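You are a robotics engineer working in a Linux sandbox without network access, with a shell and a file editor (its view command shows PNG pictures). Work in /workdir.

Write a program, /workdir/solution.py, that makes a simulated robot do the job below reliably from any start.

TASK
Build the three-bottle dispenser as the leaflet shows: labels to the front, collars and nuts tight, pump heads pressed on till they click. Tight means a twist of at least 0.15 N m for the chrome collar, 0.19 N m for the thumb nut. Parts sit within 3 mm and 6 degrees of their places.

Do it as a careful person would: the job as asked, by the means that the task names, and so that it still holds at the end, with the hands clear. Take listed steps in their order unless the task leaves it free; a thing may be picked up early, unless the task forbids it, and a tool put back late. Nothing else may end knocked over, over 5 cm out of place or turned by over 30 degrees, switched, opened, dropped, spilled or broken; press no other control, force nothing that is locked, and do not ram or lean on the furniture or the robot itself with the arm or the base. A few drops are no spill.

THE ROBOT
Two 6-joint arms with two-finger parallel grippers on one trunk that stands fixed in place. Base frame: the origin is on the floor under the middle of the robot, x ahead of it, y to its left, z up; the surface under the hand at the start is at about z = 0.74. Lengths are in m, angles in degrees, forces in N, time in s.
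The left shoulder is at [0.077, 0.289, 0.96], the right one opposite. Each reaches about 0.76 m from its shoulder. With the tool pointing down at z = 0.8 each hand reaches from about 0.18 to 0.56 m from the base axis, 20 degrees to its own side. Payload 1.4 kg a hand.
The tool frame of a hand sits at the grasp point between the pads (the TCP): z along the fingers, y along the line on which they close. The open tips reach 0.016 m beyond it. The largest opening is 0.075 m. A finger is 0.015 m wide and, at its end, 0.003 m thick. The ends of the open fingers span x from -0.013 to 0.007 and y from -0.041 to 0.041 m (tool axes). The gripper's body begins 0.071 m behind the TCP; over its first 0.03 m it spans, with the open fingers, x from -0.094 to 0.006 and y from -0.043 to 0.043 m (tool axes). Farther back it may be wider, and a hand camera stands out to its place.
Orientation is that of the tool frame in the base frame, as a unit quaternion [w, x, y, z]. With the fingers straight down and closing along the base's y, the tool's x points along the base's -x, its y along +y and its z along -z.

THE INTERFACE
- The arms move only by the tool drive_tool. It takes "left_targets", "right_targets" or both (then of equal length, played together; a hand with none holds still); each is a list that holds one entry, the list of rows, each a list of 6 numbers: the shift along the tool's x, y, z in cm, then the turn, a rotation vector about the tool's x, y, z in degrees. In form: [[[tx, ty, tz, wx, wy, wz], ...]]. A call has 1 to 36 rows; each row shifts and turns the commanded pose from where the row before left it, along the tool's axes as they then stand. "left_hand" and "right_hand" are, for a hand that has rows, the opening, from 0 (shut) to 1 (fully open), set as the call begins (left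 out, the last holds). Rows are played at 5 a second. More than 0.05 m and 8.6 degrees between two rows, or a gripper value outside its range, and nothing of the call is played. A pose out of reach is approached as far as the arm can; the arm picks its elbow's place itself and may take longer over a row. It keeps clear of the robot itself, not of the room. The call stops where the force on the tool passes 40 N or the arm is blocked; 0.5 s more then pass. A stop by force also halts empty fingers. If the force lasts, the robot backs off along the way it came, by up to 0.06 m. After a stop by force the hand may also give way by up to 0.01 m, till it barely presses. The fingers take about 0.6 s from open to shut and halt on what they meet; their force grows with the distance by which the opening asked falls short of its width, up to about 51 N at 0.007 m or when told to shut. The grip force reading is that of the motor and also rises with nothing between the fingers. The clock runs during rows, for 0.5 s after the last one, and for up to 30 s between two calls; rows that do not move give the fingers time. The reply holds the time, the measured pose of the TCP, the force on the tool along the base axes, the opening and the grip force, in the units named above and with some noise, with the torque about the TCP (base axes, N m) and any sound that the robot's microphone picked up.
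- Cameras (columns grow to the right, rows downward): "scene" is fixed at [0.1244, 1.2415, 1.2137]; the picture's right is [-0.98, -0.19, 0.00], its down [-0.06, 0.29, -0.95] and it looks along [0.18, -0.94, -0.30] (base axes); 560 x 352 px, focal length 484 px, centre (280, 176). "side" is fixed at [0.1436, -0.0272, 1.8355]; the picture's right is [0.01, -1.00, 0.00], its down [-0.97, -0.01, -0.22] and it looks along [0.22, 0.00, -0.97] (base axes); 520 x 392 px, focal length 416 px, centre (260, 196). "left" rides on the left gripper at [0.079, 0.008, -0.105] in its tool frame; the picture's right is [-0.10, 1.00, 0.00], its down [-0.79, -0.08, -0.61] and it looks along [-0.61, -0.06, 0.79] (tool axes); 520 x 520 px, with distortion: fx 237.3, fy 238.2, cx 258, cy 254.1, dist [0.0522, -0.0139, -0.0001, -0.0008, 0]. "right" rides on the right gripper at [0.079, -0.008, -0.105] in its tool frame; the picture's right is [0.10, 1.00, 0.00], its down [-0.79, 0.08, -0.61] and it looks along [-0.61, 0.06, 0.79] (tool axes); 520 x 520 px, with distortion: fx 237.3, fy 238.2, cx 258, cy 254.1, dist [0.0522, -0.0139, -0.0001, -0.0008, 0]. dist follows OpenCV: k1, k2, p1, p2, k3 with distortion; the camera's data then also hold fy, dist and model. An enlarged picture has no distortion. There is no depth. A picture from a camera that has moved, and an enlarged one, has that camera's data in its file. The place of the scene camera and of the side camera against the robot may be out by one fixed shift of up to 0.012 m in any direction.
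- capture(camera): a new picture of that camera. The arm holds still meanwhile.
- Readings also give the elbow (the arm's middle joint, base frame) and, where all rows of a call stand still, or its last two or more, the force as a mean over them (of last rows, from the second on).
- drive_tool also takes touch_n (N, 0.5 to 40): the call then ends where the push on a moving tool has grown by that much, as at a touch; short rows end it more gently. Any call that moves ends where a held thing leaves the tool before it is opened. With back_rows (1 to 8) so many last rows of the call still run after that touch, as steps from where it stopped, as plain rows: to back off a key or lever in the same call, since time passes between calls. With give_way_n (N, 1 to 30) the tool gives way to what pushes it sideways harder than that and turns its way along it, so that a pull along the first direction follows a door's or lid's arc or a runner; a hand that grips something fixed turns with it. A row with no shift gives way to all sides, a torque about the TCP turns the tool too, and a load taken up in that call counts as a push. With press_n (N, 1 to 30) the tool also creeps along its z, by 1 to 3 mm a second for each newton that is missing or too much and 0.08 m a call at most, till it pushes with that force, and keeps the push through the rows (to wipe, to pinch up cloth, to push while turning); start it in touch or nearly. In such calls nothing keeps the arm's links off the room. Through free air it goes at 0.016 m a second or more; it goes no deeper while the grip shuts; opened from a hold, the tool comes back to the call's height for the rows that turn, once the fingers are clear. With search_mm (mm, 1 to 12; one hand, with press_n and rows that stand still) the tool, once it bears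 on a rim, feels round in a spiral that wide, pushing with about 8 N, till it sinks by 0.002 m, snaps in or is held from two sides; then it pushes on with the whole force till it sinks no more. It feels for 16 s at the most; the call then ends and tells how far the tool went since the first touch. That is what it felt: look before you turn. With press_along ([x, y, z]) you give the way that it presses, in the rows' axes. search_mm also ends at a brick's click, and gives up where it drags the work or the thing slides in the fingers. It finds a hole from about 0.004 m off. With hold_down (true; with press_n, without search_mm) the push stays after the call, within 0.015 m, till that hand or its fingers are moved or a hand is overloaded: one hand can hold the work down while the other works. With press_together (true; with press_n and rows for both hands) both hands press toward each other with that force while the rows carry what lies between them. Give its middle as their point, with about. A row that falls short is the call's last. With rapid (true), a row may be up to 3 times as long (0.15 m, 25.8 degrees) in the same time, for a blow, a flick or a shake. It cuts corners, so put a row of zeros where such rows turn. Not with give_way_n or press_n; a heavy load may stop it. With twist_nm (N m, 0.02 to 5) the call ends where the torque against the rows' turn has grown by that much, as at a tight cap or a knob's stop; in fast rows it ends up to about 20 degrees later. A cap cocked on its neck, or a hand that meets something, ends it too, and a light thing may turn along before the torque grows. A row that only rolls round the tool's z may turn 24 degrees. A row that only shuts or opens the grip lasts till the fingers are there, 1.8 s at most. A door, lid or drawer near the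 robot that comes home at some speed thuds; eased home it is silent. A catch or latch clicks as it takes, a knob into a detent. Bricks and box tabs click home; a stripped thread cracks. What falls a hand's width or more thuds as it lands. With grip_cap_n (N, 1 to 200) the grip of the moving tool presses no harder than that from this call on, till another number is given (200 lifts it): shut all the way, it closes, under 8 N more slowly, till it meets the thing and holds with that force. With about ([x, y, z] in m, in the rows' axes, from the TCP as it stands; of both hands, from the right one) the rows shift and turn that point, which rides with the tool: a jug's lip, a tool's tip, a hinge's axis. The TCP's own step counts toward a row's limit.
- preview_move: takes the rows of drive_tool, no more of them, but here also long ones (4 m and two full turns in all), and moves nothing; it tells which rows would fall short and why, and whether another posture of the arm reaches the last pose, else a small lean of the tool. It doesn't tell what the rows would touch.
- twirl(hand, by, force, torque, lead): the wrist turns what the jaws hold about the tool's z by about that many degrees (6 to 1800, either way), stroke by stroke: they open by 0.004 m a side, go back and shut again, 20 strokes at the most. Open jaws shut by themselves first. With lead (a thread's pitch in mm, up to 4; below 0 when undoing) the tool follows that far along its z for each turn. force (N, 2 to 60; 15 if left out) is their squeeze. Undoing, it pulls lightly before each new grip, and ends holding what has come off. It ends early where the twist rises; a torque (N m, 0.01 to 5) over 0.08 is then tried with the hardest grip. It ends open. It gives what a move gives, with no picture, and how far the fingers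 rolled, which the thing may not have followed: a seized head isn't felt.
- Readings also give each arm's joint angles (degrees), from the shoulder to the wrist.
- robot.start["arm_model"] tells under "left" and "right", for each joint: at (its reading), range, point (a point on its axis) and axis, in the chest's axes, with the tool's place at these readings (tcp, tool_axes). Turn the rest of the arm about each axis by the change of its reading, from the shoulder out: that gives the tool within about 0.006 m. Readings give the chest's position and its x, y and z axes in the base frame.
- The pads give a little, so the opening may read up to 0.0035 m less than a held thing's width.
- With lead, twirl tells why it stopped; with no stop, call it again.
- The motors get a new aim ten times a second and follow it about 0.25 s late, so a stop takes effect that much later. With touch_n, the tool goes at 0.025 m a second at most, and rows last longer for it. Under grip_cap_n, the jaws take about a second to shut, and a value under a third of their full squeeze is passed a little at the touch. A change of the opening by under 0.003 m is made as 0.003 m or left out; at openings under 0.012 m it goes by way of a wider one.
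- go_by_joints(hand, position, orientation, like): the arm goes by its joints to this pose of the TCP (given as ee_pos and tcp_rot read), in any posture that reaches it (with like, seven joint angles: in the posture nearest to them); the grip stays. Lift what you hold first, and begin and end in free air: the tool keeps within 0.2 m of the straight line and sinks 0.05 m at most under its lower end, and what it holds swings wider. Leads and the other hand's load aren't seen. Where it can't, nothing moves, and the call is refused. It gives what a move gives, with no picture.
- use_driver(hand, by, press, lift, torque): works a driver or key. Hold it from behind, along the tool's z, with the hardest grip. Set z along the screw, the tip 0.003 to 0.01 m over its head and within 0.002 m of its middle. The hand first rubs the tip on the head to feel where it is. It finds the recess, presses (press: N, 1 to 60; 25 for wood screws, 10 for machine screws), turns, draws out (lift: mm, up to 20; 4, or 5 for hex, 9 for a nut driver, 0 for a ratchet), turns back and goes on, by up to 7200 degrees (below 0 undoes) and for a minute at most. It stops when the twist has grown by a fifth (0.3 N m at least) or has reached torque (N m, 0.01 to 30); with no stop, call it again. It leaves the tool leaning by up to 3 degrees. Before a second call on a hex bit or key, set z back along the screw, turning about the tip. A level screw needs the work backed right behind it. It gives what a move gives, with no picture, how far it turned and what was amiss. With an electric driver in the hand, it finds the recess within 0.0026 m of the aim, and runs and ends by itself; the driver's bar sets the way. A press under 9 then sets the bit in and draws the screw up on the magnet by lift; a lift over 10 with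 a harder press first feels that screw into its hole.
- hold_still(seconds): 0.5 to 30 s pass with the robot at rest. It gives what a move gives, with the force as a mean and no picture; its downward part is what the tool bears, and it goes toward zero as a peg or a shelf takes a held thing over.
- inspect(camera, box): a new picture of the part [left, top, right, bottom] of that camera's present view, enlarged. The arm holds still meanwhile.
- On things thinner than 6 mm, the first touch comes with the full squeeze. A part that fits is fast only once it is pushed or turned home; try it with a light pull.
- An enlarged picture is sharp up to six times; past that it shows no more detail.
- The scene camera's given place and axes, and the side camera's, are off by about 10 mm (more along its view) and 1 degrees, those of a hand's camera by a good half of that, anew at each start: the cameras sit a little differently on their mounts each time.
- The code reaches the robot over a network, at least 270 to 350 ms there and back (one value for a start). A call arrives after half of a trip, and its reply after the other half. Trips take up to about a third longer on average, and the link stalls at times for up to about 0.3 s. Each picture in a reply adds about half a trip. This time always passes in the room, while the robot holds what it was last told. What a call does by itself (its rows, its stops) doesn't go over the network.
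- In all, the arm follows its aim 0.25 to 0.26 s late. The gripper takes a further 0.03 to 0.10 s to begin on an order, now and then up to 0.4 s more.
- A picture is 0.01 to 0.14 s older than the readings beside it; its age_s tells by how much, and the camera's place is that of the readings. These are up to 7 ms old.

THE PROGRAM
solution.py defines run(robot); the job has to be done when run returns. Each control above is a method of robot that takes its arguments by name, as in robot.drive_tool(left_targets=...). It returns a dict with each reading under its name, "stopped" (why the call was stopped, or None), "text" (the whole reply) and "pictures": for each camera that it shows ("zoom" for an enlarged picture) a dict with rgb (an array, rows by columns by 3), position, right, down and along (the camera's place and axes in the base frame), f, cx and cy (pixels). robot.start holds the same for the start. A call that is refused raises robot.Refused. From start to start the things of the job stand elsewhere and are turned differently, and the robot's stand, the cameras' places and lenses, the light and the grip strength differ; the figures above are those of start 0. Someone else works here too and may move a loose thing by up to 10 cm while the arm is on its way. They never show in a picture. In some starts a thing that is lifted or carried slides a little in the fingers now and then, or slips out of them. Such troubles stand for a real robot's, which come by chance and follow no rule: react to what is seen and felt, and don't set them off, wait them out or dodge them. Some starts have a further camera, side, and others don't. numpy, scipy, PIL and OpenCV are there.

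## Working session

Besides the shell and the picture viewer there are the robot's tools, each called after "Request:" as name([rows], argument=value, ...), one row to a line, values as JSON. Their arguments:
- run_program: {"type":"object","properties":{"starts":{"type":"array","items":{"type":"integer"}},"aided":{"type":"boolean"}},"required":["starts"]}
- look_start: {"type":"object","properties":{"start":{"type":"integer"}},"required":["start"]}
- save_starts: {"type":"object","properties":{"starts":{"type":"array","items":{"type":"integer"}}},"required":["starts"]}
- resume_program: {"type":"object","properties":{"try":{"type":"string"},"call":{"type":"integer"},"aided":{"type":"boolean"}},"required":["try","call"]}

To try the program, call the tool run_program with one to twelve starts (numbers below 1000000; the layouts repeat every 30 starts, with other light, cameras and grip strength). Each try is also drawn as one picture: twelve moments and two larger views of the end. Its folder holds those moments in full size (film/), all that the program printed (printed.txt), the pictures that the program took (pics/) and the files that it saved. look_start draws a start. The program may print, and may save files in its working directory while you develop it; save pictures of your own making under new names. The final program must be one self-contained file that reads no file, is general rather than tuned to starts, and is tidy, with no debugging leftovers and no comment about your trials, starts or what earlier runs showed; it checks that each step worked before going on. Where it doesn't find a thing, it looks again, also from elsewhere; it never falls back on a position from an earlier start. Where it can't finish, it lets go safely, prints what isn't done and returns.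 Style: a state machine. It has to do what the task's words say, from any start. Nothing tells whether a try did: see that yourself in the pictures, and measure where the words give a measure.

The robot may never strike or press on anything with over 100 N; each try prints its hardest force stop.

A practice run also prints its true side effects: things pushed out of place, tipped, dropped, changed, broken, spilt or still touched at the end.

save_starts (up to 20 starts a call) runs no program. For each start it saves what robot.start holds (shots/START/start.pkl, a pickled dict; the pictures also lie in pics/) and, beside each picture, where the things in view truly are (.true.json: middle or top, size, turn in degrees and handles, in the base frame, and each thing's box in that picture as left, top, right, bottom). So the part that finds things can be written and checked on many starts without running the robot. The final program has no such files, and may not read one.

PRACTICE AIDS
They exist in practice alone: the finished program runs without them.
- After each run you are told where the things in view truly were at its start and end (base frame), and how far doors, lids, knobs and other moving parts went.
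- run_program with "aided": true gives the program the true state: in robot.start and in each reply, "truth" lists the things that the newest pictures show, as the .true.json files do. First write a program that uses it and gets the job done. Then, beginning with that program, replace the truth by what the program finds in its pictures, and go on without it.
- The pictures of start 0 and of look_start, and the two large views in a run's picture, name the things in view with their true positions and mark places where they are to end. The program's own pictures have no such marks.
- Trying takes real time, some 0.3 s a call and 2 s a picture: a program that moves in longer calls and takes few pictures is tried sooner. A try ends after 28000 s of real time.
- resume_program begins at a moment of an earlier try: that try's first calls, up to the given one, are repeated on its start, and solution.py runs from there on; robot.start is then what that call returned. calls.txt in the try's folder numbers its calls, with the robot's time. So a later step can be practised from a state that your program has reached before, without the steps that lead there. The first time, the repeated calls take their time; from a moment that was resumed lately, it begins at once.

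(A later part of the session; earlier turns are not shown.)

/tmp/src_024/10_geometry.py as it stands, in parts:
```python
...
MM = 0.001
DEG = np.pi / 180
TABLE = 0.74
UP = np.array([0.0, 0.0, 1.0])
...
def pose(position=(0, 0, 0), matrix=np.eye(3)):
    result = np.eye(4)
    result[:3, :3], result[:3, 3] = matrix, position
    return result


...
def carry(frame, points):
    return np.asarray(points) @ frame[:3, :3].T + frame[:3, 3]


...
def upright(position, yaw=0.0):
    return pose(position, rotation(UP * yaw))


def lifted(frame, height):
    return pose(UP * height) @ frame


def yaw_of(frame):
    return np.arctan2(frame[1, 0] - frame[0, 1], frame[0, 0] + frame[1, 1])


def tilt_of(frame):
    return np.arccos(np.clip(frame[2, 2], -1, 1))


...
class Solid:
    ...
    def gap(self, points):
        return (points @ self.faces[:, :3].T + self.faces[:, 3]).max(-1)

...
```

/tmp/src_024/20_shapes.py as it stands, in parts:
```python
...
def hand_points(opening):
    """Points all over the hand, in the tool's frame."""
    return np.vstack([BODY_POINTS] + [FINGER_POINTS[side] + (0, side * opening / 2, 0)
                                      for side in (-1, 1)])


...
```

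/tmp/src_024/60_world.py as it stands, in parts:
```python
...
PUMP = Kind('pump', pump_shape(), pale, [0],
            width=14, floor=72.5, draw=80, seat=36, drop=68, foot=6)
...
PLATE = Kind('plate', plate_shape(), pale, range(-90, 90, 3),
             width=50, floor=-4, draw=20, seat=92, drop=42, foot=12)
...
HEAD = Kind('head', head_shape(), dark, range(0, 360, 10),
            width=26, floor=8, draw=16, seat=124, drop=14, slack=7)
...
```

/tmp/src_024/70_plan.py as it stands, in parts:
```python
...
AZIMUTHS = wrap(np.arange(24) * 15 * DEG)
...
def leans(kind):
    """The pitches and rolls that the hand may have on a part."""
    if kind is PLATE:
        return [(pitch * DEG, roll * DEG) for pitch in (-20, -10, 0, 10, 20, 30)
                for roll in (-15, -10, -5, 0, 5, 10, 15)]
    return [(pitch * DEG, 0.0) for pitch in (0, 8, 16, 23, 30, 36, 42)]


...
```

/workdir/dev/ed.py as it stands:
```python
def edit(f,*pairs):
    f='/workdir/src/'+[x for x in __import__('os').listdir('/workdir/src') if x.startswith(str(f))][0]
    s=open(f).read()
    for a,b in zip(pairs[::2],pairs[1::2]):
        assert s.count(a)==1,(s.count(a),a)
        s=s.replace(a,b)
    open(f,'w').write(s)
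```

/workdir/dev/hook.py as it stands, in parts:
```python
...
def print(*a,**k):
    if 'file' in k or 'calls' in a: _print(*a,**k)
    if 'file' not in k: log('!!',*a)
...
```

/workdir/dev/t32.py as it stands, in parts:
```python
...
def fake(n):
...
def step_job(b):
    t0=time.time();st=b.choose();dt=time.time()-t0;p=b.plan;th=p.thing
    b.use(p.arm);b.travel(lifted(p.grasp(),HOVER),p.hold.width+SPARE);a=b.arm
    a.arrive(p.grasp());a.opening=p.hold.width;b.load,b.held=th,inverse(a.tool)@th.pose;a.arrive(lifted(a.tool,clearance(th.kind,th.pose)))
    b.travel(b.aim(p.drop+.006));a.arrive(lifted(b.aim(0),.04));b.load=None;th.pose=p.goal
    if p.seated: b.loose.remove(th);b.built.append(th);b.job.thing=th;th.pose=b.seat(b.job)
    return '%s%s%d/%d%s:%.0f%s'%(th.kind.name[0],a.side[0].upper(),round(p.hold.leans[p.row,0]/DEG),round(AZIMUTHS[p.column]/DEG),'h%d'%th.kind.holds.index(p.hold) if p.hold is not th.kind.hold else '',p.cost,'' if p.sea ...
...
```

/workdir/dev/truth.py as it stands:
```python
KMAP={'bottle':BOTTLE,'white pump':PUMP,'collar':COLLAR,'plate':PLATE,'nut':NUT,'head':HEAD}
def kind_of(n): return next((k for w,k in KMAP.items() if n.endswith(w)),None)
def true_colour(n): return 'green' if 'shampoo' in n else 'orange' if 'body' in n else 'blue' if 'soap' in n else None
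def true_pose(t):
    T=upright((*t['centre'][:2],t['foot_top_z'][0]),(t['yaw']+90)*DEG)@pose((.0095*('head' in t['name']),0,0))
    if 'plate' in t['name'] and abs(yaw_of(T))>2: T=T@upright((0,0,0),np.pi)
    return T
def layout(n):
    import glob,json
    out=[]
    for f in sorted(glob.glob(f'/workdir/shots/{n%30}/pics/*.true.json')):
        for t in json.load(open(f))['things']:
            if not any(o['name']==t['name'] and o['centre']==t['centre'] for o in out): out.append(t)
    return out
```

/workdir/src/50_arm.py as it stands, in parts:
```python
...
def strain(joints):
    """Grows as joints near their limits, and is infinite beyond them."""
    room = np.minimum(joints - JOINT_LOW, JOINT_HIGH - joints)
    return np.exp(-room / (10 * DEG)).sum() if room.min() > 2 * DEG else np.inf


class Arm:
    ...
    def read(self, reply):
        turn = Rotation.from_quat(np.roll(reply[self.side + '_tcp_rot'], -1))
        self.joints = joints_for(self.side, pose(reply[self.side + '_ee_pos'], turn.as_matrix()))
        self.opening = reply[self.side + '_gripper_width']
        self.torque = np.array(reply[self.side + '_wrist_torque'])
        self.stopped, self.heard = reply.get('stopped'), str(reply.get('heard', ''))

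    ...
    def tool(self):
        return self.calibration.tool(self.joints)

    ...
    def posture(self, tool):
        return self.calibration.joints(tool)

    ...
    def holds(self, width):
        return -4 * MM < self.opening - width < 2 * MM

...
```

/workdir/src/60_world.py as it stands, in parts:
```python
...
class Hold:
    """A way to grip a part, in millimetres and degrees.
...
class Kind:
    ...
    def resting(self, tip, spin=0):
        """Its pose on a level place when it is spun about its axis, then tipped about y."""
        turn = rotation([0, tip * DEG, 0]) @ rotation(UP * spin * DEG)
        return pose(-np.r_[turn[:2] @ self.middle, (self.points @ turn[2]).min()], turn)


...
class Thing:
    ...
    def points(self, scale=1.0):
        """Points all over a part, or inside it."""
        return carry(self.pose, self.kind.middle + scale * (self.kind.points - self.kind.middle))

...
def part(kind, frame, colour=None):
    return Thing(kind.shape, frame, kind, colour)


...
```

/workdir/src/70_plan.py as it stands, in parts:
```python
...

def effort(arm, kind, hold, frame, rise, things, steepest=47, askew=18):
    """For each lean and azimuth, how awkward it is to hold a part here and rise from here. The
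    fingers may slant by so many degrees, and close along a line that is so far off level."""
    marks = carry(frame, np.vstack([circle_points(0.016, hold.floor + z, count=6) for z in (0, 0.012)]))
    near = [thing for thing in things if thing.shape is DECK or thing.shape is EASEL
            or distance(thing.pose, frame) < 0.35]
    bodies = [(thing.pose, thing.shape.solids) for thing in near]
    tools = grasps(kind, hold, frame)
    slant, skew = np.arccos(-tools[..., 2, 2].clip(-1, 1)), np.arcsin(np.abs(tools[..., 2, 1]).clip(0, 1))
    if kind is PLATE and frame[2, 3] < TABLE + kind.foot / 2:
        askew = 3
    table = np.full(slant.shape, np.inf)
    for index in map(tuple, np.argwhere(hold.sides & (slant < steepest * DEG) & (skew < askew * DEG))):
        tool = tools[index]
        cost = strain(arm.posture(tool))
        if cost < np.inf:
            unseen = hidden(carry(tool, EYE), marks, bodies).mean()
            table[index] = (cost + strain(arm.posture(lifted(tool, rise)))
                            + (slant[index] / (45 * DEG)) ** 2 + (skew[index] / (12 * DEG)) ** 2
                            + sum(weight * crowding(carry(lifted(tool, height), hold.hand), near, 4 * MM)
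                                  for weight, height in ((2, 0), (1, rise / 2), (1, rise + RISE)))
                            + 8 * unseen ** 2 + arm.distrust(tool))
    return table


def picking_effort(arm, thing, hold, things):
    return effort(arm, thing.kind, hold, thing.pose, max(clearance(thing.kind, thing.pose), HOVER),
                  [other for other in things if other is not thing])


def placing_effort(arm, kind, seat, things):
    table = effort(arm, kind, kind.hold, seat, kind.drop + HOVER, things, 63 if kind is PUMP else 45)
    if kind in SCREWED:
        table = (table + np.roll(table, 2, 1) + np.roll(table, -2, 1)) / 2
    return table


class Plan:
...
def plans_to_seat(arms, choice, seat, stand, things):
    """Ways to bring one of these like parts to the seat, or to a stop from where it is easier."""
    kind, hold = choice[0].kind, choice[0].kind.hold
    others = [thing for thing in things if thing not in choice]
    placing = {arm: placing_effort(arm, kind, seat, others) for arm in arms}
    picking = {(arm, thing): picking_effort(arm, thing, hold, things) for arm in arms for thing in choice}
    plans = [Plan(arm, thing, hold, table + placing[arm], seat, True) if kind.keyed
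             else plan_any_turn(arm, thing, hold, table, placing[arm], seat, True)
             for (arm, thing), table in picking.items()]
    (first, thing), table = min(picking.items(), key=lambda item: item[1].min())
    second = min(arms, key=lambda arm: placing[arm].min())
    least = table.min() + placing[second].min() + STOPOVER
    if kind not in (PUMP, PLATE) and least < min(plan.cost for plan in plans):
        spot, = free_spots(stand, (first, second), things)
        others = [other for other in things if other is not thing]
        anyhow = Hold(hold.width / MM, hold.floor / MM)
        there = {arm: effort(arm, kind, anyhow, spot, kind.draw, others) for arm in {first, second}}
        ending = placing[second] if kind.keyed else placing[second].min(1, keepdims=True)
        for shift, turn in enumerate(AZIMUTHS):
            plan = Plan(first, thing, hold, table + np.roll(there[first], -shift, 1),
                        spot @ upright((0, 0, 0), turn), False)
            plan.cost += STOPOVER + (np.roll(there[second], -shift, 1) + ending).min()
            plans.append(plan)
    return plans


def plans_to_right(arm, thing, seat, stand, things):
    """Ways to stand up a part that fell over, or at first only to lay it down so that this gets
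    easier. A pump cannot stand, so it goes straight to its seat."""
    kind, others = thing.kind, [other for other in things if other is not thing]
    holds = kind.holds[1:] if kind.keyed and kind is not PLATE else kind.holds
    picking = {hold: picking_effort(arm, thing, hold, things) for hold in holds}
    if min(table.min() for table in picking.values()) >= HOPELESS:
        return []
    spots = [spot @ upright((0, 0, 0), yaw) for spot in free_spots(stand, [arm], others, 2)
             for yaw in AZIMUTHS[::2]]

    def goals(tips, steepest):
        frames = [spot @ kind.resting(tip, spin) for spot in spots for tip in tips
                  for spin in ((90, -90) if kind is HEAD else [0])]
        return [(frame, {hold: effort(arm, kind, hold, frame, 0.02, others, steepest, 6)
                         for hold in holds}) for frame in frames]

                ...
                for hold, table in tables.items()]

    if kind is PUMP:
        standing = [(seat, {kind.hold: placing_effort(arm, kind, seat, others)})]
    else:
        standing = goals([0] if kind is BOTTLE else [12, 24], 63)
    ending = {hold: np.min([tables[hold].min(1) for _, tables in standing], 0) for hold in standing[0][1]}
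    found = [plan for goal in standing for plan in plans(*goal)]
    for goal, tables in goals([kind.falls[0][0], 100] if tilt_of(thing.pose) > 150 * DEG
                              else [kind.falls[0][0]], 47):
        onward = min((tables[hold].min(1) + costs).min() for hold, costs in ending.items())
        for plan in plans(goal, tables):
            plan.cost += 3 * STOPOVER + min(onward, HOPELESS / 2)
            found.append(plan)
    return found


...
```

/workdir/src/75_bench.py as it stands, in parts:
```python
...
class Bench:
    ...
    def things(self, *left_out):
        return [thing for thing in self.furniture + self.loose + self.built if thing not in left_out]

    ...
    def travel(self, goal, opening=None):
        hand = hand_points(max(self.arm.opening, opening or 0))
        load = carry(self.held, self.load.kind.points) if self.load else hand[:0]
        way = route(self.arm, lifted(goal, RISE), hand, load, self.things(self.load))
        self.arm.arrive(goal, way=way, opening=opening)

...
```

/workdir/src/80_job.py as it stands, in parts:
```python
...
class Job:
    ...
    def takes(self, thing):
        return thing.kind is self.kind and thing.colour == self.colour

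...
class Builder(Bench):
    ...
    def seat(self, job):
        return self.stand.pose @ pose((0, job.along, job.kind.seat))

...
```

```bash
cd /workdir && python3 - <<'E'
exec(open('dev/ed.py').read())
edit(70,'''            table[index] = (cost + strain(arm.posture(lifted(tool, rise)))
''','''            table[index] = (cost + strain(arm.posture(lifted(tool, rise)))
                            + min(strain(arm.posture(lifted(tool, TABLE + 0.16 - tool[2, 3]))), 4) / 2
''')
edit(75,"hand = hand_points(max(self.arm.opening, opening or 0))","hand = hand_points(opening or self.arm.opening)")
E
cat > dev/t36.py <<'E'
exec(open('/workdir/dev/t32.py').read().split("if __name__=='__main__':\n  for n")[0])
seed=int(sys.argv[1]);rng=np.random.default_rng(seed)
for trial in range(int(sys.argv[2])):
    n=rng.integers(20);b=fake(n);kind=globals()[rng.choice(sys.argv[3].split(','))]
    ok=True
    for j in b.jobs:
        if j.kind is kind: break
        c=[t for t in b.loose if j.takes(t)]
        th=c[0] if c else part(j.kind,np.eye(4))
        if c: b.loose.remove(th)
        b.built.append(th);j.thing=th;th.pose=b.seat(j)
    c=[t for t in b.loose if j.takes(t)]
    if not c: continue
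    th=c[0];o=th.pose[:3,3].copy();fall=kind.falls[rng.integers(len(kind.falls))]
    if kind is PUMP: fall=(83,0) if rng.random()<.6 else (104,0)
    while True:
        at=o+(b.seat(j)[:3,3]-o)*rng.random()*.7+rng.normal(size=3)*.04;at[2]=TABLE
        th.pose=upright(at,rng.uniform(0,2*np.pi))@kind.resting(*fall)
        if all(x.gap(th.points())>0.002 for x in b.things(th)) and at[0]>.19: break
    out=['%d %s %s at %s yaw %.0f:'%(n,kind.name,fall,at[:2].round(2),np.arctan2(*th.pose[1::-1,2])/DEG)];th.label_known=True
    try:
        for k in range(5):
            out.append(step_job(b))
            if j.thing: break
            T=th.pose;t=tilt_of(T)/DEG;mid=carry(T,kind.middle);mid[2]=TABLE
            if t<45: th.pose=upright((*T[:2,3],TABLE),yaw_of(T))
            else: th.pose=upright(mid,np.arctan2(*T[1::-1,2]))@kind.resting(*(kind.falls[0] if kind is not HEAD else (90,107*np.sign((T[:3,0]@np.cross(UP,T[:3,2]))))))
    except Trouble as e: out.append('!!%s'%e)
    print(' '.join(out),flush=True)
E
export OMP_NUM_THREADS=1 OPENBLAS_NUM_THREADS=1; (timeout 500 python3 dev/t36.py 0 24 PUMP > /tmp/a.txt 2>&1 & timeout 500 python3 dev/t36.py 1 24 BOTTLE,COLLAR,NUT,HEAD,PLATE > /tmp/b.txt 2>&1; wait); cat /tmp/a.txt /tmp/b.txt
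```

```text
17 pump (83, 0) at [ 0.46 -0.09] yaw 1: pR90/0:7>78 pR48/0:3
7 pump (83, 0) at [ 0.56 -0.1 ] yaw -127: pR-62/-180:7
5 pump (83, 0) at [ 0.5  -0.06] yaw -154: pR-62/-180h1:9>78 pR56/0:3
5 pump (83, 0) at [ 0.53 -0.14] yaw -136: pR-46/-165:9
0 pump (104, 0) at [ 0.47 -0.02] yaw 180: pR-105/165h1:10>78 pR48/0:3
0 pump (104, 0) at [ 0.43 -0.1 ] yaw -104: pR-62/-180:6
18 pump (83, 0) at [ 0.48 -0.11] yaw 15: pR105/0:10>78 pL-54/-180:4
16 pump (104, 0) at [ 0.54 -0.12] yaw 87: pL-62/165:8
4 pump (83, 0) at [ 0.51 -0.01] yaw -134: pR-62/-180h1:8>78 pR42/0:3
14 pump (83, 0) at [0.48 0.06] yaw -61: pR62/15:6
2 pump (83, 0) at [ 0.58 -0.16] yaw 155: pR-62/-180:8>78 pR56/0:3
6 pump (104, 0) at [ 0.46 -0.04] yaw -27: pR105/15h1:9>78 pR62/0:3
19 pump (104, 0) at [ 0.57 -0.11] yaw 60: pR120/-15:15>78 pL-46/-180:3
13 pump (104, 0) at [0.54 0.01] yaw 170: pR-90/165:12>78 pR56/0:3
11 pump (104, 0) at [ 0.58 -0.05] yaw 33: !!there is no way to bring the pump at 62 mm
1 pump (83, 0) at [ 0.64 -0.07] yaw -13: !!there is no way to bring the pump at 62 mm
0 pump (83, 0) at [ 0.48 -0.04] yaw 23: pR105/15h1:10>78 pR56/0:3
10 pump (83, 0) at [ 0.56 -0.1 ] yaw -72: pR90/15:10>78 pR56/0:3
13 pump (104, 0) at [ 0.51 -0.03] yaw 50: pL-105/165h1:9>78 pL42/0:2
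7 pump (104, 0) at [ 0.56 -0.17] yaw -49: pR-120/-180:14>78 pR62/0:3
2 pump (83, 0) at [ 0.56 -0.15] yaw 27: pR105/0:8>78 pL-46/-180:3
9 pump (83, 0) at [0.45 0.02] yaw -104: pR-46/-180:6
12 pump (104, 0) at [ 0.48 -0.1 ] yaw 101: pR-90/-180h1:10>78 pR56/0:3
19 pump (104, 0) at [ 0.59 -0.02] yaw -109: pR-62/-180h1:9>78 pR56/0:3
9 nut (180, 0) at [0.27 0.05] yaw -166: nR-134/120:9>100(19s) nR56/0:2>24(18s) nL0/-180:2
19 plate (0, 0) at [0.55 0.36] yaw 0: pL20/-90:8
6 bottle (90, 0) at [0.3  0.14] yaw 58: bL-46/-180h2:6>0(13s) bL8/15:0
19 collar (180, 0) at [ 0.56 -0.06] yaw -139: cL-134/-135:11>100(18s) cL56/0:2>24 cL8/45:3
15 plate (0, 0) at [0.58 0.12] yaw 0: !!there is no way to bring the plate at 0 mm
9 head (90, -107) at [ 0.29 -0.01] yaw 59: hL-90/-90h1:10>90(25s) hL56/105h1:3>12(9s) hL8/15:1
18 bottle (90, 0) at [0.34 0.25] yaw 2: !!there is no way to bring the bottle at 62 mm
7 head (90, 107) at [ 0.29 -0.08] yaw -99: hR-46/75h1:4>12(24s) hR30/30:1
10 head (90, 107) at [ 0.38 -0.1 ] yaw 26: hR134/-90h1:12>90(29s) hL-46/75h1:3>12(29s) hR30/30:2
8 plate (0, 0) at [0.49 0.24] yaw 0: !!there is no way to bring the plate at 0 mm
5 nut (90, 0) at [ 0.31 -0.07] yaw -81: nR-54/-180:2>24(21s) nL8/-15:3
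3 head (180, 0) at [ 0.34 -0.14] yaw 28: hL-134/90h1:9>100(28s) hL56/-105h1:3>12(11s) hR23/30:1
15 bottle (90, 0) at [0.55 0.19] yaw 106: bL-75/-180h1:7>90 bL-46/-180h1:2>0 bL30/0:1
9 plate (0, 0) at [0.47 0.36] yaw 0: pL0/-90:7
15 head (180, 0) at [ 0.4 -0.2] yaw -91: hR-134/-90h1:9>100(33s) hR56/105h1:3>12(29s) hL30/-30:1
17 nut (180, 0) at [ 0.32 -0.04] yaw -86: nL-134/-15:9>100(20s) nL56/0:2>24 nL8/-30:2
4 collar (90, 0) at [ 0.52 -0.11] yaw 80: cL-46/165:6>24(16s) cL8/75:2
2 nut (90, 0) at [0.41 0.06] yaw -143: nL-54/-180:2>24(18s) nL16/90:3
7 collar (90, 0) at [ 0.51 -0.26] yaw 162: cR-54/-180:2>24(10s) cL16/-30:3
19 plate (0, 0) at [0.52 0.43] yaw 0: pL0/-90:9
0 collar (180, 0) at [ 0.44 -0.08] yaw 139: cL-134/-105:11>100 cL56/0:2>24 cL8/60:2
5 bottle (90, 0) at [0.27 0.24] yaw -136: !!there is no way to bring the bottle at 62 mm
0 plate (0, 0) at [0.48 0.28] yaw 0: pL10/-90:7
2 collar (90, 0) at [ 0.59 -0.07] yaw -19: cR120/0:14>90(10s) cL-54/-180:2>24(18s) cL23/60:3
```

```bash
cd /workdir && python3 - <<'E'
s=open('dev/t36.py').read()
s=s.replace("    try:\n        for k in range(5):","    if len(sys.argv)>4:\n        if str(trial) not in sys.argv[4].split(','): continue\n        print(out,[(o.kind.name if o.kind else 'F',round(o.gap(th.points())*1000)) for o in b.things(th) if o.gap(th.points())<.04])\n        for a in b.arms:\n            for h in kind.holds:\n                T=picking_effort(a,th,h,b.things());i=np.unravel_index(T.argmin(),T.shape);print(a.side,kind.holds.index(h),T.min(),h.leans[i[0]]/DEG,AZIMUTHS[i[1]]/DEG,np.isfinite(T).sum())\n            if kind is PLATE: print(' seat',placing_effort(a,kind,b.seat(j),b.things(th)).min(1).reshape(6,-1)[:,4])\n        continue\n    try:\n        for k in range(5):")
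s=s.replace("print(' '.join(out),flush=True)","print(trial,' '.join(out),flush=True)")
open('dev/t36.py','w').write(s)
E
export OMP_NUM_THREADS=1 OPENBLAS_NUM_THREADS=1; python3 dev/t36.py 0 24 PUMP 14,15; python3 dev/t36.py 1 24 BOTTLE,COLLAR,NUT,HEAD,PLATE 4,6,9,21
```

```text
['11 pump (104, 0) at [ 0.58 -0.05] yaw 33:'] [('F', 28), ('F', 23), ('collar', 37)]
left 0 inf [-145.    0.] 0.0 0
left 1 inf [-145.    0.] 0.0 0
right 0 2.0925913237298968 [145.   0.] 0.0 6
right 1 1.2629889048709488 [134.   0.] 0.0 6
['1 pump (83, 0) at [ 0.64 -0.07] yaw -13:'] [('F', 36), ('F', 7)]
left 0 inf [-145.    0.] 0.0 0
left 1 inf [-145.    0.] 0.0 0
right 0 819.1353680219188 [120.   0.] 15.000000000000009 1
right 1 833.8067775438528 [120.   0.] 15.000000000000009 1
['15 plate (0, 0) at [0.58 0.12] yaw 0:'] [('F', 5), ('bottle', 30), ('bottle', 38)]
left 0 3.5239883453854848 [-20.   0.] 90.0 3
 seat [inf inf inf inf inf inf]
right 0 inf [-20. -14.] 0.0 0
 seat [9.43 8.26  inf  inf  inf 9.67]
['18 bottle (90, 0) at [0.34 0.25] yaw 2:'] [('bottle', 19)]
left 0 2.3318060560854716 [105.   0.] 15.000000000000009 17
left 1 205.22266937472475 [134.   0.] 0.0 7
left 2 202.65694995912557 [105.   0.] 0.0 6
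right 0 5.656083302035198 [134.   0.] 15.000000000000009 1
right 1 inf [-145.    0.] 0.0 0
right 2 inf [-145.    0.] 0.0 0
['8 plate (0, 0) at [0.49 0.24] yaw 0:'] [('F', 25), ('F', 33)]
left 0 1.4287661565842678 [10.  0.] 90.0 5
 seat [9.48  inf  inf 6.07 6.51 9.02]
right 0 inf [-20. -14.] 0.0 0
 seat [ inf  inf  inf  inf  inf 9.41]
['5 bottle (90, 0) at [0.27 0.24] yaw -136:'] [('bottle', 16)]
left 0 1.3553118758500489 [-90.   0.] -180.0 36
left 1 312.05133263066165 [-90.   0.] -180.0 13
left 2 366.18560375827747 [-90.   0.] -180.0 12
right 0 761.8428900395493 [-75.   0.] 165.0 11
right 1 5485.070960431418 [-62.   0.] -180.0 3
right 2 844.0758668240834 [-62.   0.] -180.0 3
```

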